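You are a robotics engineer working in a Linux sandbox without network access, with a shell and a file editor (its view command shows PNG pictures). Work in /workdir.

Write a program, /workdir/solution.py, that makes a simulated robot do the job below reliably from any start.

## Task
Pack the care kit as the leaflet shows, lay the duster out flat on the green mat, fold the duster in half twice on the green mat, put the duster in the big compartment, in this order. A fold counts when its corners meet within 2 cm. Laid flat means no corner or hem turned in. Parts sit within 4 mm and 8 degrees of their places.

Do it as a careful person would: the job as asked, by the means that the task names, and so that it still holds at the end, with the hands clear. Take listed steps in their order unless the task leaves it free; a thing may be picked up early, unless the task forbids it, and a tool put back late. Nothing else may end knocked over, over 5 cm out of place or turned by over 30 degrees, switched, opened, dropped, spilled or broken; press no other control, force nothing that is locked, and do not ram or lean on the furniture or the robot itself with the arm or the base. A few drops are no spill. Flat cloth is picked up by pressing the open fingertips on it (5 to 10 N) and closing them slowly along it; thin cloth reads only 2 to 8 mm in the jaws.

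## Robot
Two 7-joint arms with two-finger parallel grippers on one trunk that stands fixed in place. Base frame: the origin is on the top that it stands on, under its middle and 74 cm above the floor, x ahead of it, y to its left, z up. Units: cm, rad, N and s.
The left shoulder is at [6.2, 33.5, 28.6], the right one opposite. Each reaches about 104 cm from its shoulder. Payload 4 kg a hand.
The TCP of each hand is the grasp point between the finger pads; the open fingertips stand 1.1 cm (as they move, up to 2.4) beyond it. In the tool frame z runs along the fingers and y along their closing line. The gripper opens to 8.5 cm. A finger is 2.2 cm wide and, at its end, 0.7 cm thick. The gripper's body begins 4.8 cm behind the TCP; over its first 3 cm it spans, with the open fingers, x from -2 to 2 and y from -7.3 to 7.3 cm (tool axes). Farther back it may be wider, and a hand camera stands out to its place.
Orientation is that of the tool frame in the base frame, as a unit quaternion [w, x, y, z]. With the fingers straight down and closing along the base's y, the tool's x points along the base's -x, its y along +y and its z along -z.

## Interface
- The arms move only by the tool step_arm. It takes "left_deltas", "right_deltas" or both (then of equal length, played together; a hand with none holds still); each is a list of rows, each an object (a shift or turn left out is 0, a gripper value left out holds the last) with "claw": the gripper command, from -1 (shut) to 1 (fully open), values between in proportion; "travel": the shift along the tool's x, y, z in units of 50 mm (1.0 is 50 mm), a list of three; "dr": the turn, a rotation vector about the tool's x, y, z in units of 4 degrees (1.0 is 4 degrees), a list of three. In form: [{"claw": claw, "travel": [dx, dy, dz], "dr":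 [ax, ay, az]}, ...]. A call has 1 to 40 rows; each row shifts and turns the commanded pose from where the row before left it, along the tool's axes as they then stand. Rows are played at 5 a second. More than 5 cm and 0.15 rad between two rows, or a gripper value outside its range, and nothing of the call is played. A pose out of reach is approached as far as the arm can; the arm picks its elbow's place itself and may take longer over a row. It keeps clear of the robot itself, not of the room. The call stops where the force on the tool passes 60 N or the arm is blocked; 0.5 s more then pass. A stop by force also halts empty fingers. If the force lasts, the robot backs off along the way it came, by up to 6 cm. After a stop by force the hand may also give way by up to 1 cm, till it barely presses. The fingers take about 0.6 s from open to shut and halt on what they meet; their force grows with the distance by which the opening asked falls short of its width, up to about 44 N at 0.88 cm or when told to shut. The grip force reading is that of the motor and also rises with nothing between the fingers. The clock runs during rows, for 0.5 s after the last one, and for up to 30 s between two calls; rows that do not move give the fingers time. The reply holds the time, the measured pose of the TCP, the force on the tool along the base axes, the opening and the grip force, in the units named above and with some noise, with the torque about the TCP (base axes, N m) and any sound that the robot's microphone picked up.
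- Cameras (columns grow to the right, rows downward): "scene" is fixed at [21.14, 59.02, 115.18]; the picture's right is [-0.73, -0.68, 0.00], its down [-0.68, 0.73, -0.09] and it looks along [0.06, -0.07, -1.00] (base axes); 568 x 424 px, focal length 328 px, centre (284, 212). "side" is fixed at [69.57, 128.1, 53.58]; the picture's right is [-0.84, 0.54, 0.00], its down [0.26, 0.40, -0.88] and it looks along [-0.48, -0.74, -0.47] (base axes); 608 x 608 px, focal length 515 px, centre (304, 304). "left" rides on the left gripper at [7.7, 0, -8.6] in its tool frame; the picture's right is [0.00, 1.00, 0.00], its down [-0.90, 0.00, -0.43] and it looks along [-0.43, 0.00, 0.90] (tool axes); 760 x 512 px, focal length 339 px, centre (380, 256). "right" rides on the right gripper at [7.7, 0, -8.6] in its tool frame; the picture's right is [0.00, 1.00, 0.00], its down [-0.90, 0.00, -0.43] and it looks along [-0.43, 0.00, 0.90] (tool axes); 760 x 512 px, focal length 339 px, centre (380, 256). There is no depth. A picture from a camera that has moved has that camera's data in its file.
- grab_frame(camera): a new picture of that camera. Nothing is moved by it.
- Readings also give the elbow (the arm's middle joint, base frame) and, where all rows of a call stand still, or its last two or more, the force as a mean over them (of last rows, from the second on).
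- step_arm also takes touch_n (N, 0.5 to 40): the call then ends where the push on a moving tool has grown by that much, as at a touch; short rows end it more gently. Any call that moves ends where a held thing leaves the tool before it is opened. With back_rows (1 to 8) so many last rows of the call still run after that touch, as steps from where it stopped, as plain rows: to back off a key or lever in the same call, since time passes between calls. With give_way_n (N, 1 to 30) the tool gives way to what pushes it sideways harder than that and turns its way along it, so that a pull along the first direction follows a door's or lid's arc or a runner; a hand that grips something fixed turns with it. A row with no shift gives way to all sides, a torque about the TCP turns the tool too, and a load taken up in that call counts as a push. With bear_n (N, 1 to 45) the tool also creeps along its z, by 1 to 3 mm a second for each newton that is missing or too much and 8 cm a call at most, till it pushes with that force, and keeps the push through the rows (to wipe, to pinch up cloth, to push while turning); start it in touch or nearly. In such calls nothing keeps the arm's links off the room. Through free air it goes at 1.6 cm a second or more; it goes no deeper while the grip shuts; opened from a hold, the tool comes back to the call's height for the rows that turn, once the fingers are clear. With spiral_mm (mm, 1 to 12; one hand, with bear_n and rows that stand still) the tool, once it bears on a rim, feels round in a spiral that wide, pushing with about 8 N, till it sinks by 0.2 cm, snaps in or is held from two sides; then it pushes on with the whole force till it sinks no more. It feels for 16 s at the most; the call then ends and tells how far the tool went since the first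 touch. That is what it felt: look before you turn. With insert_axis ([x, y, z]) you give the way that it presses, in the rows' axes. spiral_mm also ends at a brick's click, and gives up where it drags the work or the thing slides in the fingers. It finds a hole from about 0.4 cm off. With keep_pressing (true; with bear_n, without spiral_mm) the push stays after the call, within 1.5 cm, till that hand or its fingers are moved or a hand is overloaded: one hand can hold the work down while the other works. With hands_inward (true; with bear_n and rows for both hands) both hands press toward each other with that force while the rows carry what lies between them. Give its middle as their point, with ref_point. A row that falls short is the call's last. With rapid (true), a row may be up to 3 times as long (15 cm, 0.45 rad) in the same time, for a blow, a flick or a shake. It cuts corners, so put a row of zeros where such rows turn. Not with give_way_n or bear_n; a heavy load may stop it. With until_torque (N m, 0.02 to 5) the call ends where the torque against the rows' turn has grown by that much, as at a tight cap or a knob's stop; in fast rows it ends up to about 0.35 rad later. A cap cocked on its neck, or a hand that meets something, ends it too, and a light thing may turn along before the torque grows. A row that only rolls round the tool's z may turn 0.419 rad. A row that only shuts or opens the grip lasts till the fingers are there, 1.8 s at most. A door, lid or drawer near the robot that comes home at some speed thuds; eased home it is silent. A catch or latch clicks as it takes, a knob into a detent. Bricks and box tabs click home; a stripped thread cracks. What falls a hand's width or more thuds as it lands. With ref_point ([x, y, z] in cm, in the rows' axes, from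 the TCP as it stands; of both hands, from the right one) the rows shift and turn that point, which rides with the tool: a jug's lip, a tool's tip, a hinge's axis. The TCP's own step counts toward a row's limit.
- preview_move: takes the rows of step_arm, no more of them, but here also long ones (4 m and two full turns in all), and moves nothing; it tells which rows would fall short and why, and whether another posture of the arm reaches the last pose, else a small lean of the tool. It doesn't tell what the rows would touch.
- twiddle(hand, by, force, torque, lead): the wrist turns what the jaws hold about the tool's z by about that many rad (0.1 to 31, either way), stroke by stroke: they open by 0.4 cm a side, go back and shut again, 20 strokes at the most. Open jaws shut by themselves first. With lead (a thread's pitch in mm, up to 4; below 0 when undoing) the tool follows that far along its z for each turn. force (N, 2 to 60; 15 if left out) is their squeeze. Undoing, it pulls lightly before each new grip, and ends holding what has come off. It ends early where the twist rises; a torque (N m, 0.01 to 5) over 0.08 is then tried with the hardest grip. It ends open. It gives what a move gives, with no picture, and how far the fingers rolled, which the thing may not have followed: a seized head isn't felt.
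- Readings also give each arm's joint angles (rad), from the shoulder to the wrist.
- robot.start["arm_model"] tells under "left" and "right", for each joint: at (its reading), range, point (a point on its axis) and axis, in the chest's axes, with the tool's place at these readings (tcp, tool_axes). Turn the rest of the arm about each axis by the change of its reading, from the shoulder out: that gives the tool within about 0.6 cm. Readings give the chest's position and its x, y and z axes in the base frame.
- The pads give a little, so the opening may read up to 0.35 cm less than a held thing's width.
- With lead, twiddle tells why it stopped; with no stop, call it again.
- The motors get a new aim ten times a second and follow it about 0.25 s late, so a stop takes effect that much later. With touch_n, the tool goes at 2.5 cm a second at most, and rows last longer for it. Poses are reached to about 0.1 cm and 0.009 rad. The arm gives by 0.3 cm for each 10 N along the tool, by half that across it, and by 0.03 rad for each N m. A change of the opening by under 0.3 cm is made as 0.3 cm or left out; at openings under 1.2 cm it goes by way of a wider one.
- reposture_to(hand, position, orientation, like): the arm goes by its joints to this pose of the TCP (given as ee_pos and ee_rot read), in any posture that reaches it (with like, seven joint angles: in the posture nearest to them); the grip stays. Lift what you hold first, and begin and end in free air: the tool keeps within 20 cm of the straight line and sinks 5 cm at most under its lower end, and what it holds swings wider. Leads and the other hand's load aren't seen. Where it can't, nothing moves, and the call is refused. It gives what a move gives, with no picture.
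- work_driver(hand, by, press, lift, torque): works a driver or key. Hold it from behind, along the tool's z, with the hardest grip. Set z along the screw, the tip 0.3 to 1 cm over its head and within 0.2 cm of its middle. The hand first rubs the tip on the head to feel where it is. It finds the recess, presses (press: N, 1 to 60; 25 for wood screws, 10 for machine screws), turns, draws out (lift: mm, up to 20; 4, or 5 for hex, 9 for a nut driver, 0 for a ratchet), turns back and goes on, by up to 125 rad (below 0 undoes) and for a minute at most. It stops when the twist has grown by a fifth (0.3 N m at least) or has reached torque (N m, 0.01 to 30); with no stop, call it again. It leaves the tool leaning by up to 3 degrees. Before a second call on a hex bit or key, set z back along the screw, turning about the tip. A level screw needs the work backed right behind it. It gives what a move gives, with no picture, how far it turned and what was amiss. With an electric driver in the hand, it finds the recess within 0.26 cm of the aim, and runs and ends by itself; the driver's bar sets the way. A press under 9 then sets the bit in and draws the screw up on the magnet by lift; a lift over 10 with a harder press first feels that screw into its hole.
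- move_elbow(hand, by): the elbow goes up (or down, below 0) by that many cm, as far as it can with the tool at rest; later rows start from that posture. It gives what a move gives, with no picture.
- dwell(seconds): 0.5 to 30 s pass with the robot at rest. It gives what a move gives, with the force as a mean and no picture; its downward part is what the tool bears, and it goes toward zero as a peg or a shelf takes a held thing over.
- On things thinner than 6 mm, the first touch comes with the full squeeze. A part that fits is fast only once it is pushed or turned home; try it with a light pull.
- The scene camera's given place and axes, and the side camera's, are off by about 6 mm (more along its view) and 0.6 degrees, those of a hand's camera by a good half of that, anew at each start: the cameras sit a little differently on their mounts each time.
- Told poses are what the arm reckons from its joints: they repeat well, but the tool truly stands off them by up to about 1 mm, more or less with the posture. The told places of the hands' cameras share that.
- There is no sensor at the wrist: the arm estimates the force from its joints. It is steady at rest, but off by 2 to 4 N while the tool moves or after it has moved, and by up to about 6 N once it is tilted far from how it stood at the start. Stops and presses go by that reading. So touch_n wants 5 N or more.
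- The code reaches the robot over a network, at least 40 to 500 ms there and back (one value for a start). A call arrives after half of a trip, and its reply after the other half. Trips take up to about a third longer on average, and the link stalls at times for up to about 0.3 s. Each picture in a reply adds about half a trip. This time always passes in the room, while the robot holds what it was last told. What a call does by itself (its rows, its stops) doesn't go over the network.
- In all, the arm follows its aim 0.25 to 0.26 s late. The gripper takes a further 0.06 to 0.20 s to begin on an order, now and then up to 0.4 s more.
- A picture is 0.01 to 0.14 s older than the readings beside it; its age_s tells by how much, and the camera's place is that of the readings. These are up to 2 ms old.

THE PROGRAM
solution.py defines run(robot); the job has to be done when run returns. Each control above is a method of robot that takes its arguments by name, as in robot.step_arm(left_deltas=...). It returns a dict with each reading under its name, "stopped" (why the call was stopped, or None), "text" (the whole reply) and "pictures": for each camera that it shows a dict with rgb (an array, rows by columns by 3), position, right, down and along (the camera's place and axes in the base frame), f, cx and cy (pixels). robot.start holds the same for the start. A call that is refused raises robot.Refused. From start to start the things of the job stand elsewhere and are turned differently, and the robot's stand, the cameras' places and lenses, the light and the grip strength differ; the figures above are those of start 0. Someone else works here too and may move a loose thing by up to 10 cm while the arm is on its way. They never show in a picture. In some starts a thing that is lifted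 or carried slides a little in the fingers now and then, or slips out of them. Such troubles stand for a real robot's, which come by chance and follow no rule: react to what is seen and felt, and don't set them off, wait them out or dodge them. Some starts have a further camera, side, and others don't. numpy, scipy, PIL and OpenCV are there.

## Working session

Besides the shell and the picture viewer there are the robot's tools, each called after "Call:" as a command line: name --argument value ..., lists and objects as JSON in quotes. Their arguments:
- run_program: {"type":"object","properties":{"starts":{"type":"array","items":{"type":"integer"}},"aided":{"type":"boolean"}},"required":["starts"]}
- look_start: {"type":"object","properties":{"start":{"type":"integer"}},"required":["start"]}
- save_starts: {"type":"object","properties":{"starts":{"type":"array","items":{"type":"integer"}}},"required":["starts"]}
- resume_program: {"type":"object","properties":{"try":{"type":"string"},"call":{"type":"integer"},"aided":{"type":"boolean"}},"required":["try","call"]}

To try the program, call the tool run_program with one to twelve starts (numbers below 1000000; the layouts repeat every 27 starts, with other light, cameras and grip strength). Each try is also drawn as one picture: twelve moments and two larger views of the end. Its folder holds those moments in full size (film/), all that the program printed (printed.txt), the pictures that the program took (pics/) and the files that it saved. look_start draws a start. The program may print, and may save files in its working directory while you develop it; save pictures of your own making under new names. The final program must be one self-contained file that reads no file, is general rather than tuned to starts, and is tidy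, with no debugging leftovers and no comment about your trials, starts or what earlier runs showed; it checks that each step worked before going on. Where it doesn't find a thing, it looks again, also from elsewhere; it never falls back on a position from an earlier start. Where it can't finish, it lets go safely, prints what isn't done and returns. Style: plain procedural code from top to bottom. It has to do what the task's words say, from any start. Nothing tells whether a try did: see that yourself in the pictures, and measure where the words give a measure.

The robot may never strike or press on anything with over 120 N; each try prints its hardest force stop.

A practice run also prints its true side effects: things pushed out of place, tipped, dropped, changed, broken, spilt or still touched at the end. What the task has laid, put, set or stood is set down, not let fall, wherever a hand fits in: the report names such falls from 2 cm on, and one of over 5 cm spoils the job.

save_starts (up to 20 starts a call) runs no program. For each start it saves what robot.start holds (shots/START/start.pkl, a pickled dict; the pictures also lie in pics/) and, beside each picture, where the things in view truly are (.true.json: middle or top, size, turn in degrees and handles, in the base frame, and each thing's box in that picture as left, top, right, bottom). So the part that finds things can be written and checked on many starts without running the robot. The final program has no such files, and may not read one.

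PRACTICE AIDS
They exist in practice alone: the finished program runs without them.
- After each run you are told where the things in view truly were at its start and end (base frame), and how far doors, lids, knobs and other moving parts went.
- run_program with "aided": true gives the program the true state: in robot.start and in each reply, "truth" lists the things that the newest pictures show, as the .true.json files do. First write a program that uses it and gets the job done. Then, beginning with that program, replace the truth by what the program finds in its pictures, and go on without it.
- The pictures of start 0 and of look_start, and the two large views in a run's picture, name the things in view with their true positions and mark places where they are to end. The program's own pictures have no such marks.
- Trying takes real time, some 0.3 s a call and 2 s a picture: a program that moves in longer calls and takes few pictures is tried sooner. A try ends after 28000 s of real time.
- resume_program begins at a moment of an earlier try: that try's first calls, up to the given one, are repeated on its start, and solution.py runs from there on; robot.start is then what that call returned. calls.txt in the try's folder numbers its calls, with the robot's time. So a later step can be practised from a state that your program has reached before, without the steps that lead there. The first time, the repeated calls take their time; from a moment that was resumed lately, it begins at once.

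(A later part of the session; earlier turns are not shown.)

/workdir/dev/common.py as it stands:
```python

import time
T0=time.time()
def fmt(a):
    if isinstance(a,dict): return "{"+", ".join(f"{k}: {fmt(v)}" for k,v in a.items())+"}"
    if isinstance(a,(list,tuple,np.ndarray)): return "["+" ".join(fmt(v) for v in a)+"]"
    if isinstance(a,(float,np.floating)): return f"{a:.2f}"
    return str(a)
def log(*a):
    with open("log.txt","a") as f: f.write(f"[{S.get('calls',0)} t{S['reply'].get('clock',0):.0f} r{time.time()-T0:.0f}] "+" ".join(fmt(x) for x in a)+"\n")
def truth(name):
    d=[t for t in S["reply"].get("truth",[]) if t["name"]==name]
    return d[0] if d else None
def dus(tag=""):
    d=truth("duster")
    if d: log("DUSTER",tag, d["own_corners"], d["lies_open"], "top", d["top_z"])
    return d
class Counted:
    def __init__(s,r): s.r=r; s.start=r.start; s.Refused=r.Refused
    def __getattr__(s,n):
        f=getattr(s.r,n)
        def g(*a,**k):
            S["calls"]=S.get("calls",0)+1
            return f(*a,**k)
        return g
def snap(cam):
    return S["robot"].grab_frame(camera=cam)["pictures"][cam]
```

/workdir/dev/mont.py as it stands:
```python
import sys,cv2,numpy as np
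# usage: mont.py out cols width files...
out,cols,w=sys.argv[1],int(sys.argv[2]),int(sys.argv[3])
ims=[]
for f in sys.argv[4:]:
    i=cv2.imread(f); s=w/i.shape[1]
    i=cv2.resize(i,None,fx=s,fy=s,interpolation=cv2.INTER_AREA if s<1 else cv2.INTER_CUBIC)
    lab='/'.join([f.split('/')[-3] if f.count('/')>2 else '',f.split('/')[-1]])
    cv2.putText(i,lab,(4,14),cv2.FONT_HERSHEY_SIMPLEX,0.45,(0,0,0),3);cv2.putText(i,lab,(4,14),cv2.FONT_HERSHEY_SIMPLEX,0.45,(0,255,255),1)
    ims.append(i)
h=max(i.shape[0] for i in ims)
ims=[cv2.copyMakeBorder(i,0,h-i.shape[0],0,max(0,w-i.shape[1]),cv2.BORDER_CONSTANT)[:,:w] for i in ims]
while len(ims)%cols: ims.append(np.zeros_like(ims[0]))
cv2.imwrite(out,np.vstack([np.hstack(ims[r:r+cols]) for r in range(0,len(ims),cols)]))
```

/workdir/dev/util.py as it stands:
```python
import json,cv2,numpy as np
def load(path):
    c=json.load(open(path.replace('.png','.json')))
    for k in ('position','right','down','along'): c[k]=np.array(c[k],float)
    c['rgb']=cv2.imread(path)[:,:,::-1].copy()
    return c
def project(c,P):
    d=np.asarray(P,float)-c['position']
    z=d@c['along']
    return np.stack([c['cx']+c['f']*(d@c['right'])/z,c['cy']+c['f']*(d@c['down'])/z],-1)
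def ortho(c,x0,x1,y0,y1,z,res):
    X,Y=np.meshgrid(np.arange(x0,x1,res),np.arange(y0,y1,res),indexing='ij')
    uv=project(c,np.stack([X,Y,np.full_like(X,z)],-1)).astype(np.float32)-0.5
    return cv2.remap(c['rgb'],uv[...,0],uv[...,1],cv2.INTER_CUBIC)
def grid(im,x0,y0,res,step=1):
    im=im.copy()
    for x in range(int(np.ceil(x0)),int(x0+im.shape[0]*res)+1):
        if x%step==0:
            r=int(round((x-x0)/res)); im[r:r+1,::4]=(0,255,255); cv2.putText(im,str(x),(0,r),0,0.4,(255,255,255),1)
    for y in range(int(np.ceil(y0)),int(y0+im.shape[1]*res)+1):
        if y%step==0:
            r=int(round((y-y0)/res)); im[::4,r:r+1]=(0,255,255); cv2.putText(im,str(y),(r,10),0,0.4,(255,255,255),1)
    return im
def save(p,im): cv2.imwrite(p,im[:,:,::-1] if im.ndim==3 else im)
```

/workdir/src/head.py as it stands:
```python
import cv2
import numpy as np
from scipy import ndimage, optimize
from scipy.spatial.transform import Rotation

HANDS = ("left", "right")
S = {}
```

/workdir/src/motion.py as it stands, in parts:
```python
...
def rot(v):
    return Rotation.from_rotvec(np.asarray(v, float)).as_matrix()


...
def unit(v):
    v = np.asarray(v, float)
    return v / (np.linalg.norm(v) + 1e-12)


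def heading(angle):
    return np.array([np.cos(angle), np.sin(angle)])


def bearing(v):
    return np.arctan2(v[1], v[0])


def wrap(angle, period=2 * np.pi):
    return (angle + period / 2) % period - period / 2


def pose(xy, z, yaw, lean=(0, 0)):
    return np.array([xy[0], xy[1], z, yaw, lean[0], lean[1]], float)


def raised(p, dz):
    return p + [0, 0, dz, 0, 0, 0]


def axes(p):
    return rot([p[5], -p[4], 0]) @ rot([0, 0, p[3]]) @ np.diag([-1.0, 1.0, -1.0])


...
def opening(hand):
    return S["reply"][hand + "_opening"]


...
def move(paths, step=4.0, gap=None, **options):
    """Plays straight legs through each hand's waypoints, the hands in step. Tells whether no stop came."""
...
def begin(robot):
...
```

```bash
cd /workdir; d=$(ls -d runs/* | tail -1); cut -d']' -f2- $d/log.txt | tail -n +3
```

```text
 [14 27] 0 0.25 ok
 [14 27] 0 0.55 ok
 [14 27] -1.57 0.25 ok
 [14 27] -1.57 0.55 ok
 [14 27] -3.14 0.25 (row 1: joint 7 at its end (1 is at the shoulder); short by 4.2 cm and 1.18
 [14 27] -3.14 0.55 (row 1: joint 7 at its end (1 is at the shoulder); short by 3.8 cm and 1.04
 [12 27] 0 0.25 (row 2: the arm would meet the robot's body; short by 0.9 cm and 0.0 rad; n
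 [12 27] 0 0.55 (row 2: the arm would meet the robot's body; short by 0.7 cm and 0.0 rad; n
 [12 27] -1.57 0.25 (row 2: the arm would meet the robot's body; short by 1.6 cm and 0.0 rad; n
 [12 27] -1.57 0.55 (row 2: the arm would meet the robot's body; short by 0.7 cm and 0.0 rad; n
 [12 27] -3.14 0.25 (row 1: joint 7 at its end (1 is at the shoulder); short by 4.4 cm and 1.13
 [12 27] -3.14 0.55 (row 1: joint 7 at its end (1 is at the shoulder); short by 3.7 cm and 0.94
 [10 26] 0 0.25 (row 2: the arm would meet the robot's body; short by 2.6 cm and 0.0 rad; n
 [10 26] 0 0.55 (row 2: the arm would meet the robot's body; short by 2.2 cm and 0.0 rad; n
 [10 26] -1.57 0.25 (row 2: the arm would meet the robot's body; short by 2.8 cm and 0.0 rad; n
 [10 26] -1.57 0.55 ok
 [10 26] -3.14 0.25 (row 1: joint 7 at its end (1 is at the shoulder); short by 4.4 cm and 1.06
 [10 26] -3.14 0.55 (row 1: joint 7 at its end (1 is at the shoulder); short by 3.1 cm and 0.75
 [14 32] 0 0.25 (row 2: the arm would meet the robot's body; short by 4.8 cm and 0.0 rad; n
 [14 32] 0 0.55 (row 2: the arm would meet the robot's body; short by 0.9 cm and 0.0 rad; n
 [14 32] -1.57 0.25 (row 2: the arm would meet the robot's body; short by 4.2 cm and 0.0 rad; n
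 [14 32] -1.57 0.55 (row 2: the arm would meet the robot's body; short by 2.9 cm and 0.0 rad; n
 [14 32] -3.14 0.25 (row 1: joint 7 at its end (1 is at the shoulder); short by 5.5 cm and 1.29
 [14 32] -3.14 0.55 (row 1: joint 7 at its end (1 is at the shoulder); short by 5.3 cm and 1.23
 [12.50 32] 0 0.25 (row 2: the arm would meet the robot's body; short by 6.1 cm and 0.0 rad; n
 [12.50 32] 0 0.55 (row 2: the arm would meet the robot's body; short by 2.2 cm and 0.0 rad; n
 [12.50 32] -1.57 0.25 (row 2: the arm would meet the robot's body; short by 5.8 cm and 0.0 rad; n
 [12.50 32] -1.57 0.55 (row 2: the arm would meet the robot's body; short by 4.4 cm and 0.0 rad; n
 [12.50 32] -3.14 0.25 (row 1: joint 7 at its end (1 is at the shoulder); short by 5.6 cm and 1.25
 [12.50 32] -3.14 0.55 (row 1: joint 7 at its end (1 is at the shoulder); short by 5.4 cm and 1.18
 [13 39] 0 0.25 (row 2: the arm would meet the robot's body; short by 5.4 cm and 0.0 rad; n
 [13 39] 0 0.55 (row 2: the arm would meet the robot's body; short by 1.7 cm and 0.0 rad; n
 [13 39] -1.57 0.25 (row 2: the arm would meet the robot's body; short by 4.2 cm and 0.0 rad; n
 [13 39] -1.57 0.55 (row 2: the arm would meet the robot's body; short by 2.6 cm and 0.0 rad; n
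 [13 39] -3.14 0.25 (row 1: joint 7 at its end (1 is at the shoulder); short by 8.3 cm and 1.37
 [13 39] -3.14 0.55 (row 1: joint 7 at its end (1 is at the shoulder); short by 8.1 cm and 1.32
 [10 41] 0 0.25 (row 2: the arm would meet the robot's body; short by 7.0 cm and 0.0 rad; n
 [10 41] 0 0.55 (row 2: the arm would meet the robot's body; short by 3.6 cm and 0.0 rad; n
 [10 41] -1.57 0.25 (row 2: the arm would meet the robot's body; short by 4.4 cm and 0.0 rad; n
 [10 41] -1.57 0.55 (row 2: the arm would meet the robot's body; short by 3.4 cm and 0.0 rad; n
 [10 41] -3.14 0.25 (row 1: joint 7 at its end (1 is at the shoulder); short by 9.3 cm and 1.36
 [10 41] -3.14 0.55 (row 1: joint 7 at its end (1 is at the shoulder); short by 9.1 cm and 1.32
 L [12 52] 0 (row 2: joint 4 at its end (1 is at the shoulder); short by 3.8 cm and 0.0 
 L [12 52] 0.20 ok
 L [12 52] 0.40 ok
 L [12 48] 0 (row 2: joint 4 at its end (1 is at the shoulder); short by 7.3 cm and 0.0 
 L [12 48] 0.20 (row 2: joint 4 at its end (1 is at the shoulder); short by 1.5 cm and 0.0 
 L [12 48] 0.40 ok
 L [20 43] 0 (row 2: joint 4 at its end (1 is at the shoulder); short by 6.4 cm and 0.0 
 L [20 43] 0.20 ok
 L [20 43] 0.40 ok
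 L [20 33] 0 (row 2: joint 4 at its end (1 is at the shoulder); short by 9.4 cm and 0.0 
 L [20 33] 0.20 (row 2: joint 4 at its end (1 is at the shoulder); short by 3.6 cm and 0.0 
 L [20 33] 0.40 ok
 L [24 27] 0 (row 1: the arm would meet the other arm; short by 1.5 cm and 0.0 rad; no c
 L [24 27] 0.20 (row 2: the arm would meet the other arm; short by 10.7 cm and 0.0 rad; no 
 L [24 27] 0.40 (row 2: the arm would meet the other arm; short by 6.7 cm and 0.0 rad; no c
 L [9 62] 0 ok
 L [9 62] 0.20 ok
 L [9 62] 0.40 ok
```

```bash
cd /workdir; cat > dev/col.py <<'EOF'
import sys; sys.path.insert(0,'dev')
from util import *
import glob
np.set_printoptions(precision=2,suppress=True,linewidth=200)
def samp(c,P):
    uv=np.round(project(c,P)).astype(int); h,w=c['rgb'].shape[:2]
    ok=(uv[:,0]>=0)&(uv[:,0]<w)&(uv[:,1]>=0)&(uv[:,1]<h)
    return c['rgb'][uv[ok,1],uv[ok,0]].astype(float)
def disc(c,r,z):
    g=np.array([(x,y) for x in np.linspace(-r,r,11) for y in np.linspace(-r,r,11) if x*x+y*y<=r*r])
    return np.c_[g+c[:2],np.full(len(g),z)]
for s in range(0,27,3):
    th={}
    for f in glob.glob(f'shots/{s}/pics/*.true.json'):
        for t in json.load(open(f))['things']: th[t['name']]=t
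    c=load(f'shots/{s}/pics/000_scene.png')
    m=np.array(th['green mat']['top']); d=np.array(th['duster']['centre'])
    tab=np.median(samp(c,disc(m+[18,-35,0],2.5,0)),0)
    out=[tab.astype(int)]
    for n,P in (('dus',disc(d,4,3)),('floor',disc(m+[40,-30,0],8,0)),('wood',disc(m+[7,30,0],6,.6)),('cork',disc(m+[-9.3,28,0],.8,2)),('mat',disc(m+[0,8,0],6,0))):
        p=np.median(samp(c,P)/tab,0); out+= [n,np.array([p[0],p[1]/p[0],p[2]/p[0]])]
    print(s,*out)
EOF
python3 dev/col.py
```

```text
0 [130 123 100] dus [0.88 0.56 0.26] floor [0.66 0.73 0.5 ] wood [0.81 0.66 0.46] cork [1.1  0.74 0.47] mat [0.31 1.74 1.23]
3 [191 171 142] dus [0.68 0.61 0.28] floor [0.42 0.76 0.51] wood [0.56 0.68 0.43] cork [0.76 0.74 0.45] mat [0.24 1.74 1.23]
6 [208 197 167] dus [0.68 0.57 0.26] floor [0.45 0.73 0.51] wood [0.59 0.68 0.47] cork [0.8  0.76 0.49] mat [0.25 1.69 1.22]
9 [192 166 133] dus [0.6  0.6  0.25] floor [0.46 0.74 0.49] wood [0.51 0.7  0.47] cork [0.69 0.74 0.46] mat [0.23 1.67 1.19]
12 [171 164 137] dus [0.65 0.58 0.26] floor [0.43 0.74 0.51] wood [0.55 0.68 0.44] cork [0.73 0.73 0.44] mat [0.98 1.02 1.08]
15 [177 161 132] dus [0.62 0.6  0.32] floor [0.41 0.74 0.5 ] wood [0.54 0.66 0.41] cork [0.68 0.74 0.43] mat [0.9  1.02 1.02]
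18 [193 166 132] dus [0.73 0.6  0.23] floor [0.42 0.74 0.5 ] wood [0.5  0.66 0.41] cork [0.72 0.73 0.44] mat [0.22 1.74 1.18]
21 [217 199 163] dus [0.65 0.62 0.29] floor [0.46 0.74 0.51] wood [0.54 0.68 0.49] cork [0.76 0.75 0.47] mat [0.24 1.72 1.23]
24 [187 181 154] dus [0.71 0.6  0.26] floor [0.43 0.75 0.54] wood [0.48 0.65 0.42] cork [0.68 0.74 0.46] mat [0.21 1.76 1.24]
```

```bash
cd /workdir; cat > src/see.py <<'EOF'

# ---------------------------------------------------------------- pictures

def picture(camera):
    """A new picture with its camera's place and axes, and its colours relative to the bare table."""
    return prepared(S["robot"].grab_frame(camera=camera)["pictures"][camera], camera)


def prepared(shot, camera):
    rgb = shot["rgb"].astype(np.float32)
    px = rgb[::4, ::4].reshape(-1, 3) + 1
    pale = px[(px[:, 2] > 0.6 * px[:, 0]) & (px[:, 1] < 1.1 * px[:, 0]) & (px[:, 2] < 1.05 * px[:, 0])]
    white = np.median(pale[pale.sum(1) > 0.7 * np.percentile(pale.sum(1), 95)], axis=0)
    R = np.column_stack([shot["right"], shot["down"], shot["along"]])
    view = dict(img=rgb / white, told=(np.array(shot["position"], float), R), f=shot["f"], camera=camera,
                centre=np.array([shot["cx"], shot["cy"]]) - 0.5)
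    return mounted(view, S.get("mount", {}).get(camera, np.zeros(6)))


def mounted(view, error):
    """The view with its camera shifted and turned on its mount by the six numbers of error."""
    at, R = view["told"]
    return dict(view, at=at + R @ error[:3], R=R @ rot(error[3:]))


def project(view, points):
    d = (np.asarray(points, float) - view["at"]) @ view["R"]
    return view["centre"] + view["f"] * d[..., :2] / np.maximum(d[..., 2:], 1e-3)


def on_plane(view, uv, z):
    d = (np.asarray(uv, float) - view["centre"]) / view["f"]
    ray = np.concatenate([d, np.ones_like(d[..., :1])], -1) @ view["R"].T
    return view["at"] + ray * ((z - view["at"][2]) / ray[..., 2:])


def sample(img, uv):
    """Bilinear values at the pixel places; nan outside of the picture."""
    uv = np.asarray(uv, np.float32)
    flat = uv.reshape(-1, uv.shape[-2], 2)
    out = cv2.remap(img, flat[..., 0], flat[..., 1], cv2.INTER_LINEAR, borderValue=(np.nan,) * 3)
    return out.reshape(uv.shape[:-1] + img.shape[2:])


def from_above(view, corner, size, z, cell):
    """The picture as a map of the plane at height z: rows run along x, columns along y."""
    x, y = np.meshgrid(*[corner[k] + cell * np.arange(int(size[k] / cell)) for k in (0, 1)], indexing="ij")
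    return sample(view["img"], project(view, np.dstack([x, y, np.full_like(x, z)]))), x, y

EOF
cat > src/cloth.py <<'EOF'

# ---------------------------------------------------------------- the duster
SIDE = 27.0
CELL = 0.15
TIP = 2.35


def duster_outline(view, z=0.4):
    """The duster's outline on the table as a ring of points, or None."""
    mat = S["mat"]
    corner = mat + [-24, -46]
    img, x, y = from_above(view, corner, (52, 88), z, CELL)
    img = cv2.GaussianBlur(np.nan_to_num(img), (0, 0), 0.8)
    r, g, b = np.moveaxis(img, -1, 0)
    bare = (x < mat[0] + 21.5) & (y < mat[1] + 18.7)
    mask = (r > 0.12) & np.where(bare, (g < 0.82 * r) & (b < 0.7 * r), (g < 0.66 * r) & (b < 0.33 * r))
    mask = cv2.morphologyEx(mask.astype(np.uint8), cv2.MORPH_OPEN, np.ones((3, 3), np.uint8))
    rings = cv2.findContours(mask, cv2.RETR_EXTERNAL, cv2.CHAIN_APPROX_NONE)[0]
    ring = max(rings, key=cv2.contourArea, default=None)
    if ring is None or cv2.contourArea(ring) * CELL ** 2 < 40:
        return None
    S["dbg"] = (img.copy(), corner, ring)  # DEV
    return corner + CELL * ring[:, 0, ::-1].astype(float)


def area(ring):
    return cv2.contourArea(ring.astype(np.float32))


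def inward(ring, point, reach=4.0):
    """The way from a point of the outline into the cloth around it."""
    grid = np.mgrid[-reach:reach:0.4, -reach:reach:0.4].reshape(2, -1).T
    grid = grid[np.linalg.norm(grid, axis=1) < reach]
    shape = ring.astype(np.float32)
    return unit(np.mean([g for g in grid if cv2.pointPolygonTest(shape, tuple(point + g), False) >= 0], axis=0))


def shoulder(hand):
    return np.r_[S["arm"][hand]["point"][0][:2], S["arm"][hand]["point"][1][2]]


def strain(hand, p):
    """By how many cm the wrist would lie outside of the arm's easy reach; yaws near the joint's end count too."""
    wrist = p[:3] - 31 * axes(p)[:, 2] - shoulder(hand)
    turn = abs(p[3] - bearing(wrist) + np.pi)
    return max(0, 26.5 - np.linalg.norm(wrist), np.linalg.norm(wrist) - 71) + 30 * max(0, turn - 2.75)


def pinch_pose(hand, point, closing, slack=0.3, z=0.2):
    """The pose with both fingertips on the table at the point, closing about along the given way."""
    best = None
    for swing in np.linspace(-1.2, 1.2, 17):
        for half in range(-3, 2):
            yaw = wrap(bearing(closing) - np.pi / 2 + swing, np.pi) + half * np.pi
            for lean in np.linspace(-0.6, 0.6, 25):
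                way = heading(yaw)
                back = TIP * np.sin(lean) - np.clip(lean * 5, -0.7, 0.7)
                p = pose(point - way * back, z + TIP * np.cos(lean) + 1.1 * abs(np.sin(lean)), yaw, way * lean)
                cost = (3 * strain(hand, p) + 5 * abs(lean) + 0.3 * abs(swing) + 4 * max(0, abs(swing) - slack)
                        + 0.1 * abs(yaw - S["aim"][hand][3]) + 3 * crowding(hand, p))
                if best is None or cost < best[0]:
                    best = cost, p
    return best[1]


def crowding(hand, p):
    """By how many cm the gripper or its camera would come too near the left arm's column."""
    R = axes(p)
    spots = p[:3] + np.array([[0, 0, 0], [0, 4, -6], [0, -4, -6], [0, 0, -16], [7.7, 0, -8.6], [0, 0, -28]]) @ R.T
    room = np.linalg.norm(spots[:, :2] - shoulder("left")[:2], axis=1) - [8.5, 9, 9, 12, 10, 14]
    return max(0, -room.min())


def grip(hands, gap, lift=0.0):
    S["reply"] = S["robot"].step_arm(**{h + "_deltas": [{"claw": float(np.clip(gap / 4.25 - 1, -1, 1))}] for h in hands})


def pinch(targets, gap):
    """Sets the open fingertips on the cloth, closes them and tells which hands hold some."""
    move({h: [raised(p, 12), raised(p, 3)] for h, p in targets.items()}, gap=gap)
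    move({h: [raised(p, -0.1)] for h, p in targets.items()}, step=1.0)
    move({h: [raised(p, -0.1 + k / 30) for k in range(1, 7)] for h, p in targets.items()}, gap=[gap, 0])
    grip(targets, 0)
    log("pinched", {h: opening(h) for h in targets})  # DEV
    move({h: [raised(p, 3)] for h, p in targets.items()}, step=1.5)
    return [h for h in targets if opening(h) > 0.11]


def let_go(hands, back=(0, 0)):
    grip(hands, 3.5)
    move({h: [S["aim"][h] + np.r_[back, 1.5, 0, 0, 0], S["aim"][h] + np.r_[back, 10, 0, 0, 0]] for h in hands}, step=2.5)


def eased(hand, xy, z, yaw, lean=(0, 0)):
    """The pose, leaned as little as is needed to bring it into the arm's easy reach."""
    out = unit(np.asarray(xy) - shoulder(hand)[:2])
    for more in sorted(np.linspace(-1.3, 1.3, 53), key=abs):
        p = pose(xy, z, yaw, np.asarray(lean) + more * out)
        if strain(hand, p) == 0:
            return p
    return pose(xy, z, yaw, lean)


def look_at_duster():
    move({"left": [eased("left", S["aim"]["left"][:2], max(22, S["aim"]["left"][2]), S["aim"]["left"][3]),
                   pose((S["mat"][0] + 9, S["mat"][1] - 4), 37, -np.pi)]}, gap=8.5)
    return duster_outline(picture("left"))


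def park(hand):
    now = S["aim"][hand]
    spot = pose((30, 66), 30, -2.2) if hand == "left" else pose((30, -10), 22, -1.57)
    move({hand: [eased(hand, now[:2], max(now[2], 22), now[3]), spot]})


def trail(hand):
    """Lets the duster hang from one hand and draws it down along the table, so that it lies stretched out."""
    lane, y = S["mat"][0] + 8, S["mat"][1]
    far, near = (y + 8, y - 27) if hand == "right" else (y - 30, y + 8)
    now = S["aim"][hand]
    yaw = now[3]
    way = np.sign(near - far)
    path = [eased(hand, now[:2], 25, yaw), eased(hand, (lane, now[1]), 44, yaw), eased(hand, (lane, far), 44, yaw)]
    move({hand: path})
    path = [eased(hand, (lane, far + way * a), z, yaw) for a, z in ((3, 34), (14, 19), (abs(near - far) - 5, 4), (abs(near - far), 3.2))]
    move({hand: path}, step=3)
    return opening(hand) > 0.11


def spread(span):
    """Lets the duster hang between both hands and draws it down over the mat, toward the robot."""
    mat = S["mat"]
    y = {"right": mat[1] + 11 - span, "left": mat[1] + 11}
    yaw = {h: S["aim"][h][3] for h in HANDS}
    move({h: [eased(h, S["aim"][h][:2], 12, yaw[h]), eased(h, (mat[0] + 10, y[h]), 32, yaw[h]), eased(h, (mat[0] + 22, y[h]), 32, yaw[h])] for h in HANDS}, step=3)
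    dus("hanging"); snap("side")  # DEV
    move({h: [eased(h, (x, y[h]), z, yaw[h]) for x, z in ((mat[0] + 21, 26), (mat[0] + 12, 15), (mat[0] - 2, 5), (15, 3.2))] for h in HANDS}, step=2.5)
    return all(opening(h) > 0.11 for h in HANDS)

EOF
cat >> dev/common.py <<'EOF'
def show(name,pts=()):
    if "dbg" not in S: return
    img,corner,ring=S["dbg"]
    im=np.clip(img*190,0,255).astype(np.uint8)[:,:,::-1].copy()
    d=truth("duster")
    f=lambda p:tuple(int(round(v)) for v in ((np.array(p[:2])-corner)/CELL)[::-1])
    cv2.polylines(im,[ring],True,(255,255,255),1)
    if d:
        for i,c in enumerate(d["own_corners"]): cv2.circle(im,f(c),3,(255,0,0),-1)
    for p in pts: cv2.drawMarker(im,f(p),(0,255,255),cv2.MARKER_CROSS,9,1)
    S["nshow"]=S.get("nshow",0)+1
    cv2.imwrite(f"v{S['nshow']:02d}_{name}.png",im[:,40:500])
EOF
cat > dev/e5.py <<'EOF'
def run(robot):
    begin(Counted(robot))
    S["mat"]=np.array(robot.start["truth"][[t["name"] for t in robot.start["truth"]].index("green mat")]["top"][:2])
    park("right")
    ring=look_at_duster()
    mid=ring.mean(0)
    tip=ring[np.argmax(np.linalg.norm(ring-mid,axis=1)+0.4*(ring-mid)@unit([1,1]))]
    u=inward(ring,tip); show("heap",[tip])
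    if not pinch({"left":pinch_pose("left",tip+2.5*u,[-u[1],u[0]],z=0)},6): return
    trail("left"); held=S["aim"]["left"][:2]; dus("trail1")
    let_go(["left"])
    ring=look_at_duster()
    tip=ring[np.argmax(np.linalg.norm(ring-held,axis=1))]
    u=inward(ring,tip); show("first",[tip])
    park("left")
    if not pinch({"right":pinch_pose("right",tip+2.2*u,[-u[1],u[0]],z=0)},6): return
    dus("corner")
    trail("right"); held=S["aim"]["right"][:2]; dus("trail2")
    for k in range(2):
        ring=look_at_duster()
        d=np.linalg.norm(ring-held,axis=1)
        far=ring[np.argmax(d)] if k==0 else last
        way=unit(far-held)
        side=np.abs((ring-held)@[-way[1],way[0]])
        tip=ring[np.argmax(side*(d>21))]
        u=inward(ring,tip); show("kite",[tip,far,held])
        span=np.linalg.norm(tip+2*u-held)
        log("span",span)
        if not pinch({"left":pinch_pose("left",tip+2.0*u,[-u[1],u[0]],slack=0.8)},5): return
        spread(span-0.5); dus("spread")
        last=S["aim"]["left"][:2]; held=S["aim"]["right"][:2]
        let_go(["left"])
    let_go(["right"]); park("right")
    ring=look_at_duster(); show("end"); dus("end")
EOF
cat > dev/build.sh <<'EOF'
#!/bin/bash
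# usage: build.sh experiment.py
cd /workdir; cat src/head.py src/motion.py src/see.py src/cloth.py dev/common.py "$@" > solution.py; python3 -c "import solution"
EOF
chmod +x dev/build.sh; dev/build.sh dev/e5.py
```

```text
(no output)
```

Call:
run_program --starts '[3,4,5,6]' --aided true

```text
start 3: the program ran to its end; ended at 150 s after 51 calls; force stops 0; side effects: none; picture: runs/008_start3/film.png
truly, at the start (base frame, cm): string wax stick middle [16.0, 87.8, 3.2], turned 7.0 degrees; cleaner bottle middle [2.7, 84.4, 4.3], turned -70.0 degrees; lemon oil bottle middle [10.5, 96.0, 3.8], turned 105.0 degrees; pick tin middle [21.5, 87.2, 1.5], turned 87.0 degrees; steel slide middle [15.1, 92.9, 2.8], turned 88.0 degrees; fret eraser middle [28.2, 90.1, 1.4], turned -70.0 degrees; string winder middle [39.1, 91.7, 1.1], turned 58.0 degrees; duster middle [29.1, 12.0, 2.3], its own corners [[21.3, 8.4, 0.1], [23.7, 17.4, 0.1], [30.7, 21.2, 0.1], [30.7, 1.8, 0.1]], 20% lying open; green mat top [22.7, 43.0, 0.2], turned 90.0 degrees; big compartment top [30.2, 72.5, 0.6], turned 90.0 degrees; leaflet middle [-12.1, 67.0, 13.3], turned 89.0 degrees; folded teal t-shirt middle [25.0, -12.5, 3.1], turned 91.0 degrees; care case middle [23.7, 72.5, 1.3], turned 90.0 degrees; folded teal t-shirt middle [24.7, -12.9, 1.0], turned 89.0 degrees
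truly, at the end (base frame, cm): string wax stick middle [16.0, 87.8, 3.2], turned 7.0 degrees; cleaner bottle middle [2.7, 84.4, 4.3], turned -70.0 degrees; lemon oil bottle middle [10.5, 96.0, 3.8], turned 105.0 degrees; pick tin middle [21.5, 87.2, 1.5], turned 87.0 degrees; steel slide middle [15.1, 92.9, 2.8], turned 88.0 degrees; fret eraser middle [28.2, 90.1, 1.4], turned -70.0 degrees; string winder middle [39.1, 91.7, 1.1], turned 58.0 degrees; duster middle [25.6, 44.9, 0.8], its own corners [[18.0, 29.8, 1.5], [16.5, 57.5, 0.8], [40.0, 57.0, 0.7], [36.4, 45.0, 0.3]], 62% lying open; green mat top [22.7, 43.0, 0.2], turned 90.0 degrees; big compartment top [30.2, 72.5, 0.6], turned 90.0 degrees; care case middle [23.7, 72.5, 1.3], turned 90.0 degrees

start 4: the program ran to its end; ended at 151 s after 51 calls; force stops 0; side effects: none; picture: runs/008_start4/film.png
truly, at the start (base frame, cm): string wax stick middle [26.2, 94.6, 3.2], turned -139.0 degrees; cleaner bottle middle [12.6, 87.4, 4.3], turned -90.0 degrees; lemon oil bottle middle [35.0, 97.3, 3.8], turned 161.0 degrees; pick tin middle [20.3, 89.6, 1.5], turned 109.0 degrees; steel slide middle [8.6, 95.1, 2.8], turned -39.0 degrees; fret eraser middle [27.1, 85.8, 1.4], turned 90.0 degrees; string winder middle [38.0, 88.4, 1.1], turned -98.0 degrees; duster middle [33.4, 13.4, 2.0], its own corners [[25.3, 7.7, 1.4], [28.7, 14.6, 0.1], [32.6, 21.8, 0.1], [38.0, 4.3, 0.6]], 22% lying open; green mat top [22.7, 43.0, 0.2], turned 90.0 degrees; big compartment top [30.2, 72.5, 0.6], turned 90.0 degrees; folded teal t-shirt middle [25.0, -12.5, 3.1], turned 91.0 degrees; leaflet middle [-10.3, 69.3, 13.3], turned 89.0 degrees; folded teal t-shirt middle [24.7, -12.9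, 1.0], turned 89.0 degrees; care case middle [23.7, 72.5, 1.3], turned 90.0 degrees
truly, at the end (base frame, cm): string wax stick middle [26.2, 94.6, 3.2], turned -139.0 degrees; cleaner bottle middle [12.6, 87.4, 4.3], turned -90.0 degrees; lemon oil bottle middle [35.0, 97.3, 3.8], turned 161.0 degrees; pick tin middle [20.3, 89.6, 1.5], turned 109.0 degrees; steel slide middle [8.6, 95.1, 2.8], turned -39.0 degrees; fret eraser middle [27.1, 85.8, 1.4], turned 90.0 degrees; string winder middle [38.0, 88.4, 1.1], turned -98.0 degrees; duster middle [27.3, 42.2, 0.6], its own corners [[18.4, 28.1, 0.3], [39.8, 32.5, 1.7], [42.3, 55.2, 0.1], [18.5, 54.8, 3.4]], 76% lying open; green mat top [22.7, 43.0, 0.2], turned 90.0 degrees; big compartment top [30.2, 72.5, 0.6], turned 90.0 degrees; care case middle [23.7, 72.5, 1.3], turned 90.0 degrees

start 5: the program ran to its end; ended at 158 s after 51 calls; force stops 0; side effects: none; picture: runs/008_start5/film.png
truly, at the start (base frame, cm): string wax stick middle [41.3, 96.2, 3.2], turned -179.0 degrees; cleaner bottle middle [5.5, 88.9, 4.3], turned -45.0 degrees; lemon oil bottle middle [8.4, 94.9, 3.8], turned -82.0 degrees; pick tin middle [22.9, 88.5, 1.5], turned -11.0 degrees; steel slide middle [17.0, 93.7, 2.8], turned -153.0 degrees; fret eraser middle [-4.8, 88.5, 1.4], turned 64.0 degrees; string winder middle [38.9, 88.1, 1.1], turned -20.0 degrees; duster middle [22.7, 15.2, 2.2], its own corners [[13.7, 12.6, 0.1], [18.6, 17.8, 0.1], [25.0, 24.4, 0.1], [23.3, 5.7, 0.6]], 23% lying open; green mat top [22.7, 43.0, 0.2], turned 90.0 degrees; big compartment top [30.2, 72.5, 0.6], turned 90.0 degrees; care case middle [23.7, 72.5, 1.3], turned 90.0 degrees; folded teal t-shirt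 middle [25.0, -12.5, 3.1], turned 91.0 degrees; leaflet middle [-9.5, 60.1, 13.3], turned 85.0 degrees; folded teal t-shirt middle [24.7, -12.9, 1.0], turned 89.0 degrees
truly, at the end (base frame, cm): string wax stick middle [41.3, 96.2, 3.2], turned -179.0 degrees; cleaner bottle middle [5.5, 88.9, 4.3], turned -45.0 degrees; lemon oil bottle middle [8.4, 94.9, 3.8], turned -82.0 degrees; pick tin middle [22.9, 88.5, 1.5], turned -11.0 degrees; steel slide middle [17.0, 93.7, 2.8], turned -153.0 degrees; fret eraser middle [-4.8, 88.5, 1.4], turned 64.0 degrees; string winder middle [38.9, 88.1, 1.1], turned -20.0 degrees; duster middle [20.1, 42.1, 0.8], its own corners [[14.1, 21.8, 0.8], [35.3, 41.5, 0.6], [14.6, 60.5, 2.0], [29.3, 45.9, 1.5]], 51% lying open; green mat top [22.7, 43.0, 0.2], turned 90.0 degrees; big compartment top [30.2, 72.5, 0.6], turned 90.0 degrees; folded teal t-shirt middle [25.0, -12.5, 3.1], turned 91.0 degrees; folded teal t-shirt middle [24.7, -12.9, 1.0], turned 89.0 degrees; leaflet middle [-9.5, 60.1, 13.3], turned 85.0 degrees

start 6: the program ran to its end; ended at 139 s after 51 calls; force stops 0; side effects: none; picture: runs/008_start6/film.png
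truly, at the start (base frame, cm): string wax stick middle [39.6, 85.6, 3.2], turned -10.0 degrees; cleaner bottle middle [30.4, 88.5, 4.3], turned 44.0 degrees; lemon oil bottle middle [5.2, 88.8, 3.8], turned -57.0 degrees; pick tin middle [22.1, 88.5, 1.5], turned 106.0 degrees; steel slide middle [12.6, 93.7, 2.8], turned -65.0 degrees; fret eraser middle [7.9, 96.2, 1.4], turned -170.0 degrees; string winder middle [38.5, 92.6, 1.1], turned -22.0 degrees; duster middle [24.7, 13.6, 2.3], its own corners [[16.1, 11.6, 0.1], [20.7, 16.2, 0.1], [29.2, 21.1, 0.1], [23.6, 4.2, 0.1]], 20% lying open; green mat top [22.7, 43.0, 0.2], turned 90.0 degrees; big compartment top [30.2, 72.5, 0.6], turned 90.0 degrees; leaflet middle [-12.8, 64.3, 13.3], turned 89.0 degrees; care case middle [23.7, 72.5, 1.3], turned 90.0 degrees; folded teal t-shirt middle [25.0, -12.5, 3.1], turned 91.0 degrees; folded teal t-shirt middle [24.7, -12.9, 1.0], turned 89.0 degrees
truly, at the end (base frame, cm): string wax stick middle [39.6, 85.6, 3.2], turned -10.0 degrees; cleaner bottle middle [30.4, 88.5, 4.3], turned 44.0 degrees; lemon oil bottle middle [5.2, 88.8, 3.8], turned -57.0 degrees; pick tin middle [22.1, 88.5, 1.5], turned 106.0 degrees; steel slide middle [12.6, 93.7, 2.8], turned -65.0 degrees; fret eraser middle [7.9, 96.2, 1.4], turned -170.0 degrees; string winder middle [38.5, 92.6, 1.1], turned -22.0 degrees; duster middle [25.4, 44.7, 1.1], its own corners [[18.6, 28.8, 1.0], [16.8, 55.4, 1.9], [39.6, 57.8, 0.8], [32.6, 43.3, 0.9]], 60% lying open; green mat top [22.7, 43.0, 0.2], turned 90.0 degrees; big compartment top [30.2, 72.5, 0.6], turned 90.0 degrees; care case middle [23.7, 72.5, 1.3], turned 90.0 degrees; leaflet middle [-12.8, 64.3, 13.3], turned 89.0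 degrees
```

```bash
cd /workdir; for d in $(ls -d runs/* | tail -4); do echo $d; grep -E "DUSTER|pinched|SHORT|span" $d/log.txt | cut -c1-170; done;  python3 dev/mont.py /tmp/a.png 5 380 $(for d in $(ls -d runs/* | tail -4); do ls $d/v*.png; done)
```

```text
runs/008_start3
[7 t28 r63] pinched {left: 0.31}
[10 t38 r106] DUSTER trail1 [[20.60 14.70 0.10] [36.50 27.90 0.40] [32.50 53.60 1.80] [29.30 26.90 2.10]] 0.46 top 4.20
[19 t66 r177] pinched {right: 0.27}
[20 t67 r181] DUSTER corner [[20.90 14.60 4.60] [36.50 27.90 0.40] [29.80 54.10 1.60] [28.50 26.80 2.00]] 0.43 top 5.20
[22 t76 r209] DUSTER trail2 [[30.20 13.30 2.40] [37.00 38.10 0.50] [22.60 52.30 1.80] [42.00 39.40 0.30]] 0.47 top 3.30
[24 t80 r220] span 24.35
[28 t98 r277] pinched {left: 0.31}
[30 t103 r301] DUSTER hanging [[44.50 28.00 30.20] [50.90 29.80 7.90] [43.80 56.70 5.00] [46.50 55.00 30.40]] 0.14 top 32.00
[32 t108 r324] SHORT clock: 107.8
[32 t108 r324] DUSTER spread [[17.10 27.60 3.30] [41.10 29.80 0.50] [38.30 59.10 0.30] [18.70 55.00 2.20]] 0.78 top 3.60
[36 t114 r344] span 21.71
[40 t128 r385] pinched {left: 0.27}
[42 t134 r407] DUSTER hanging [[44.50 30.70 30.10] [46.80 53.60 28.10] [48.60 54.70 4.60] [45.70 43.10 10.00]] 0.12 top 32.10
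[44 t139 r430] SHORT clock: 139.3
[44 t139 r430] DUSTER spread [[17.60 30.20 3.40] [19.20 54.70 0.40] [40.00 57.00 0.70] [36.40 45.00 0.30]] 0.57 top 3.80
[49 t146 r449] SHORT clock: 146.0
[51 t150 r455] DUSTER end [[18.00 29.80 1.50] [16.50 57.50 0.80] [40.00 57.00 0.70] [36.40 45.00 0.30]] 0.62 top 3.30
runs/008_start4
[7 t24 r59] pinched {left: 0.45}
[10 t33 r106] DUSTER trail1 [[24.50 22.50 0.10] [30.80 43.10 0.30] [31.10 52.50 1.10] [27.80 28.00 0.30]] 0.38 top 5.00
[19 t62 r171] pinched {right: 0.32}
[20 t63 r176] DUSTER corner [[24.50 22.70 4.40] [30.80 43.10 0.30] [29.70 54.10 0.30] [27.50 28.60 0.30]] 0.37 top 5.30
[22 t72 r202] DUSTER trail2 [[29.30 14.30 2.30] [30.90 37.90 0.30] [37.40 53.10 2.00] [37.90 34.40 0.30]] 0.40 top 3.60
[24 t75 r213] span 25.18
[28 t88 r270] pinched {left: 0.35}
[30 t94 r297] DUSTER hanging [[43.60 28.10 30.50] [47.00 54.60 22.90] [43.40 58.30 15.60] [50.60 35.90 7.60]] 0.18 top 32.50
[32 t100 r326] SHORT clock: 99.8
[32 t100 r326] DUSTER spread [[16.30 27.60 3.10] [23.20 53.90 0.30] [32.00 56.00 0.30] [42.20 37.60 1.10]] 0.62 top 3.80
[36 t106 r349] span 24.04
[40 t129 r417] pinched {left: 0.19}
[42 t135 r441] DUSTER hanging [[43.50 29.30 30.50] [49.70 33.70 8.30] [47.70 52.20 3.50] [46.40 52.60 29.70]] 0.13 top 32.80
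[44 t141 r466] SHORT clock: 140.6
[44 t141 r466] DUSTER spread [[16.40 28.90 3.10] [39.80 32.50 1.70] [42.30 55.20 0.10] [18.70 52.40 1.50]] 0.73 top 3.80
[49 t148 r488] SHORT clock: 147.6
[51 t151 r492] DUSTER end [[18.40 28.10 0.30] [39.80 32.50 1.70] [42.30 55.20 0.10] [18.50 54.80 3.40]] 0.76 top 3.40
runs/008_start5
[7 t34 r78] pinched {left: 0.26}
[10 t47 r132] DUSTER trail1 [[31.70 12.80 0.40] [30.50 25.90 1.20] [30.70 52.40 1.00] [35.40 26.40 0.30]] 0.41 top 3.70
[19 t74 r188] pinched {right: 0.26}
[20 t75 r192] DUSTER corner [[31.10 13.00 4.50] [30.40 25.90 1.30] [31.40 52.60 0.70] [35.40 26.40 0.30]] 0.38 top 4.50
[22 t85 r231] DUSTER trail2 [[30.60 13.30 2.40] [25.90 38.50 0.60] [35.60 50.40 0.30] [36.40 35.40 1.20]] 0.37 top 3.40
[24 t88 r246] span 21.26
[28 t103 r298] pinched {left: 0.20}
[30 t110 r328] DUSTER hanging [[44.90 31.10 30.10] [47.40 54.90 25.80] [53.80 59.10 9.00] [48.80 34.90 6.80]] 0.17 top 31.40
[32 t116 r353] SHORT clock: 115.5
[32 t116 r353] DUSTER spread [[18.20 30.50 3.30] [21.60 53.90 0.40] [41.80 60.20 0.20] [42.50 33.30 1.00]] 0.75 top 3.30
[36 t122 r371] span 29.87
[40 t134 r411] pinched {left: 0.26}
[42 t141 r432] DUSTER hanging [[44.60 22.20 30.70] [44.10 40.30 9.40] [47.30 58.40 25.70] [44.90 45.40 14.00]] 0.15 top 31.50
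[44 t147 r461] SHORT clock: 146.7
[44 t147 r461] DUSTER spread [[16.30 22.00 2.90] [35.30 41.50 0.60] [15.90 58.80 2.90] [29.30 45.90 1.50]] 0.48 top 2.90
[48 t154 r480] SHORT clock: 153.6
[49 t155 r481] SHORT clock: 154.7
[51 t158 r487] DUSTER end [[14.10 21.80 0.80] [35.30 41.50 0.60] [14.60 60.50 2.00] [29.30 45.90 1.50]] 0.51 top 3.00
runs/008_start6
[7 t31 r75] pinched {left: 0.28}
[10 t40 r110] DUSTER trail1 [[28.70 13.50 0.50] [31.30 25.90 0.30] [32.20 52.60 2.00] [29.30 24.90 0.10]] 0.37 top 3.20
[19 t61 r165] pinched {right: 0.32}
[20 t62 r169] DUSTER corner [[28.90 13.60 5.10] [31.30 25.90 0.30] [31.40 53.00 1.90] [29.30 25.00 0.10]] 0.33 top 5.10
[22 t71 r202] DUSTER trail2 [[30.90 13.30 2.90] [30.90 40.40 0.30] [25.30 49.10 0.90] [37.60 40.40 0.50]] 0.36 top 4.40
[24 t74 r210] span 24.77
[28 t87 r260] pinched {left: 0.44}
[30 t92 r279] DUSTER hanging [[45.00 27.20 30.90] [47.00 31.50 6.20] [45.60 57.60 8.10] [43.90 53.80 30.00]] 0.18 top 31.50
[32 t98 r305] SHORT clock: 97.5
[32 t98 r305] DUSTER spread [[18.00 27.00 3.70] [41.30 31.30 0.50] [35.60 60.10 0.30] [16.00 53.50 1.80]] 0.77 top 3.70
[36 t103 r328] span 22.13
[40 t117 r366] pinched {left: 0.28}
[42 t123 r391] DUSTER hanging [[44.90 30.10 30.80] [46.50 53.00 28.40] [47.20 55.20 4.60] [40.70 41.70 9.80]] 0.12 top 31.70
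[44 t128 r414] SHORT clock: 128.2
[44 t128 r414] DUSTER spread [[18.40 29.60 3.90] [18.60 52.20 0.60] [39.60 57.80 0.80] [32.60 43.40 1.00]] 0.57 top 3.90
[49 t135 r429] SHORT clock: 134.6
[51 t138 r435] DUSTER end [[18.60 28.80 1.00] [16.80 55.40 1.90] [39.60 57.80 0.80] [32.60 43.30 0.90]] 0.60 top 3.70
```

View /tmp/a.png

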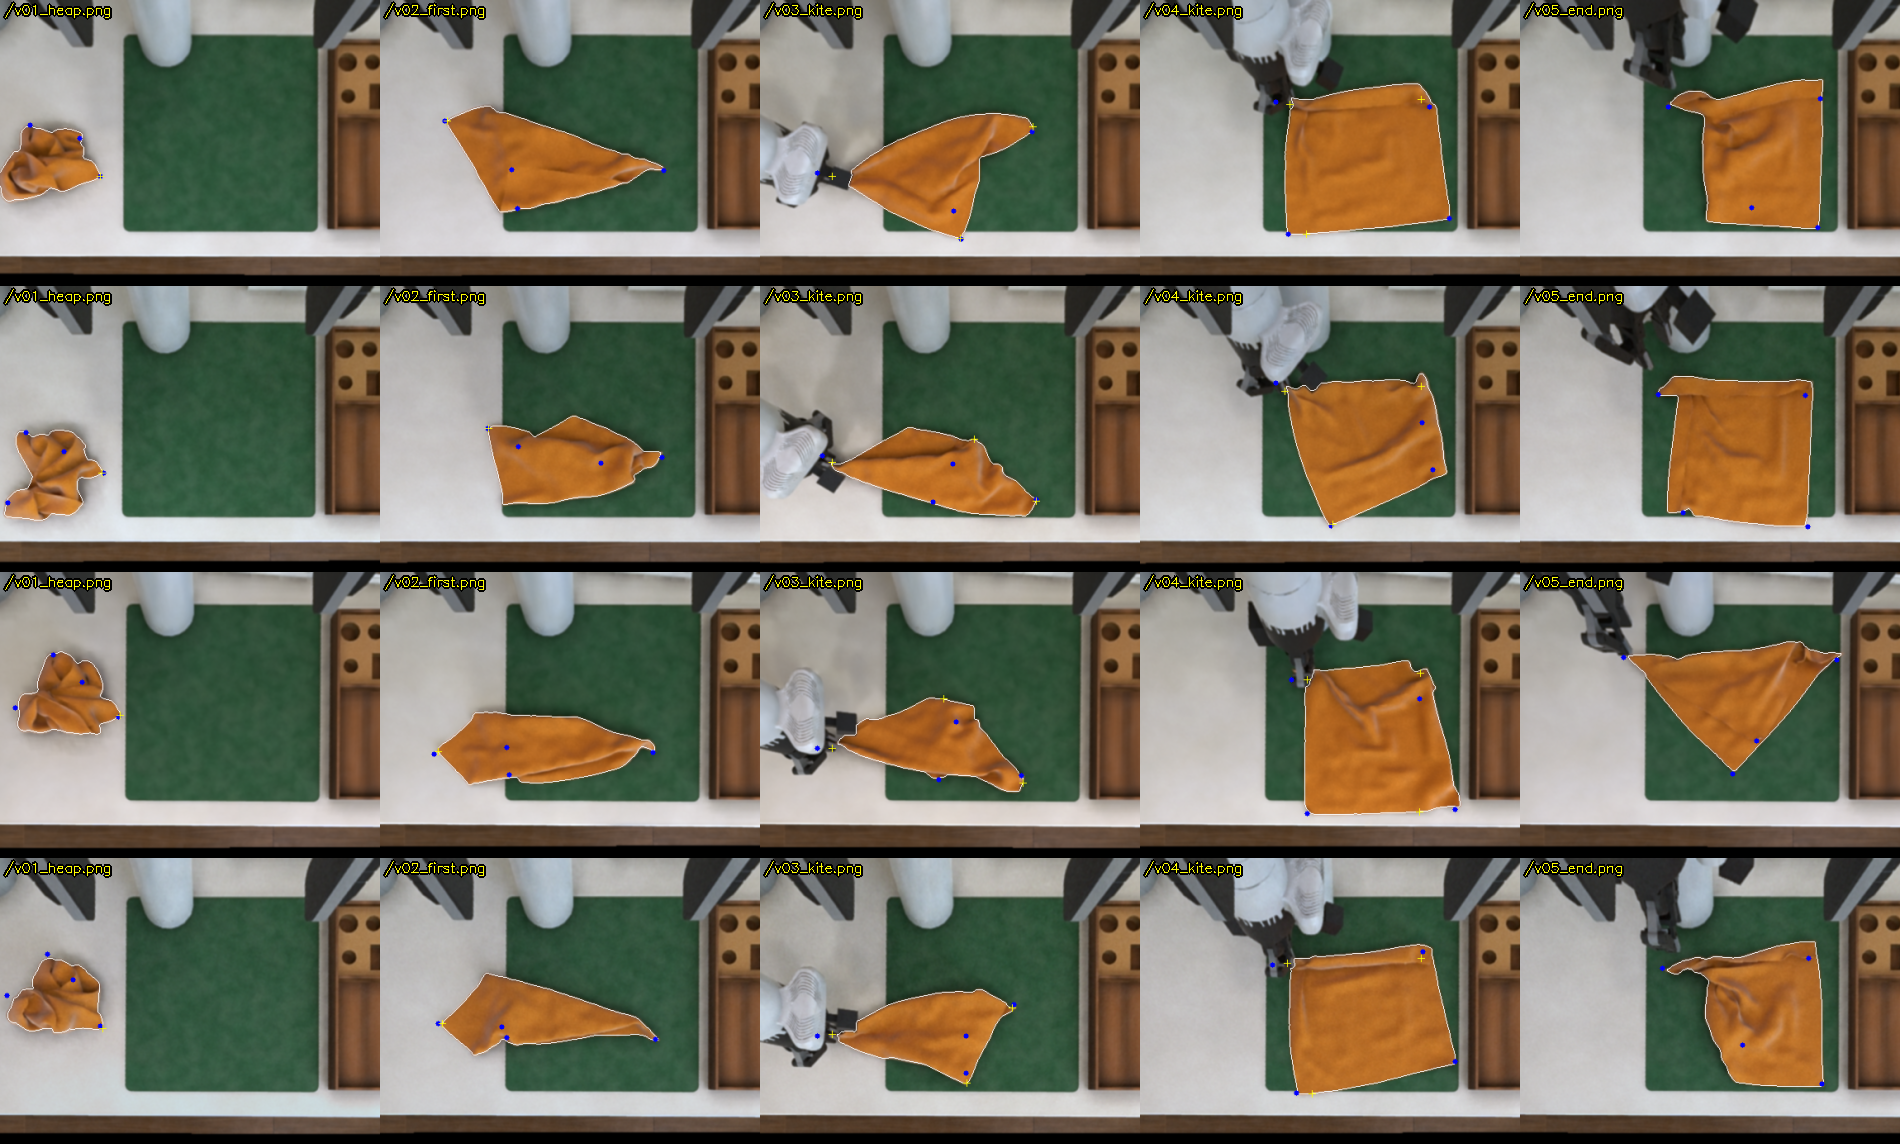

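```bash
cd /workdir; sed -n 1,200p runs/008_start3/log.txt | grep -A12 -m1 SHORT | cut -c1-250; grep -B1 SHORT runs/008_start3/log.txt | grep move | cut -c1-330; cat runs/008_start3/calls.txt | awk '{printf "%s:%s ", $1,$2}'
```

```text
[32 t108 r324] SHORT clock: 107.8
left_ee_pos: [16.77, 53.96, 3.77]
left_ee_rot: [0.028, 0.977, 0.21, -0.019]
left_contact_force: [1.5, -1.9, 1.9]
left_moment: [0.02, 0.04, 0.15]
left_opening: 0.35
left_gripper_force: 7.3
left_joint angles: [-1.45, 0.552, -0.45, 2.452, 0.728, 0.335, -0.08]
left_elbow: [7.99, 54.7, 64.59]
right_ee_pos: [17.64, 30.16, 4.0]
right_ee_rot: [0.0, 0.813, 0.583, 0.002]
right_contact_force: [-0.6, 2.1, 0.6]
right_moment: [0.05, -0.05, -0.11]
[32 t108 r324] move {left: [[15.00 54.00 3.20 -2.72 -0.04 -0.09] [1.77 -0.04 0.57 -0.00 0.01 0.03] [1.50 -1.90 1.90] 0.35], right: [[15.00 30.15 3.20 -1.90 0.00 0.00] [2.64 0.01 0.80 0.00 0.00 0.00] [-0.60 2.10 0.60] 0.31]} None
[44 t139 r430] move {left: [[15.00 54.00 3.20 -3.13 -0.04 -0.09] [2.04 0.04 0.52 -0.00 0.01 0.03] [0.10 -0.90 0.60] 0.27], right: [[15.00 32.79 3.20 -1.90 0.00 0.00] [3.13 0.00 0.93 -0.00 -0.00 -0.00] [-0.20 -1.10 -0.40] 0.27]} None
[49 t146 r449] move {right: [[30.00 -10.00 22.00 -1.57 0.00 0.00] [-11.80 42.73 -8.13 -0.33 -0.00 -0.00] [0.50 -0.50 0.30] 3.47]} None
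1:3.0 2:8.2 3:8.4 4:12.4 5:13.9 6:27.0 7:27.8 8:28.9 9:32.7 10:37.9 11:39.1 12:40.8 13:43.8 14:43.9 15:48.0 16:50.9 17:52.4 18:65.2 19:66.0 20:67.0 21:71.7 22:76.5 23:79.5 24:79.6 25:82.6 26:84.8 27:96.9 28:97.8 29:98.8 30:103.4 31:103.5 32:107.8 33:109.0 34:111.4 35:114.0 36:114.2 37:118.7 38:120.1 39:127.5 40:128.4 41:129.4 42:134.2 43:134.3 44:139.3 45:140.6 46:142.2 47:143.4 48:145.2 49:146.0 50:149.7 51:149.8 
```

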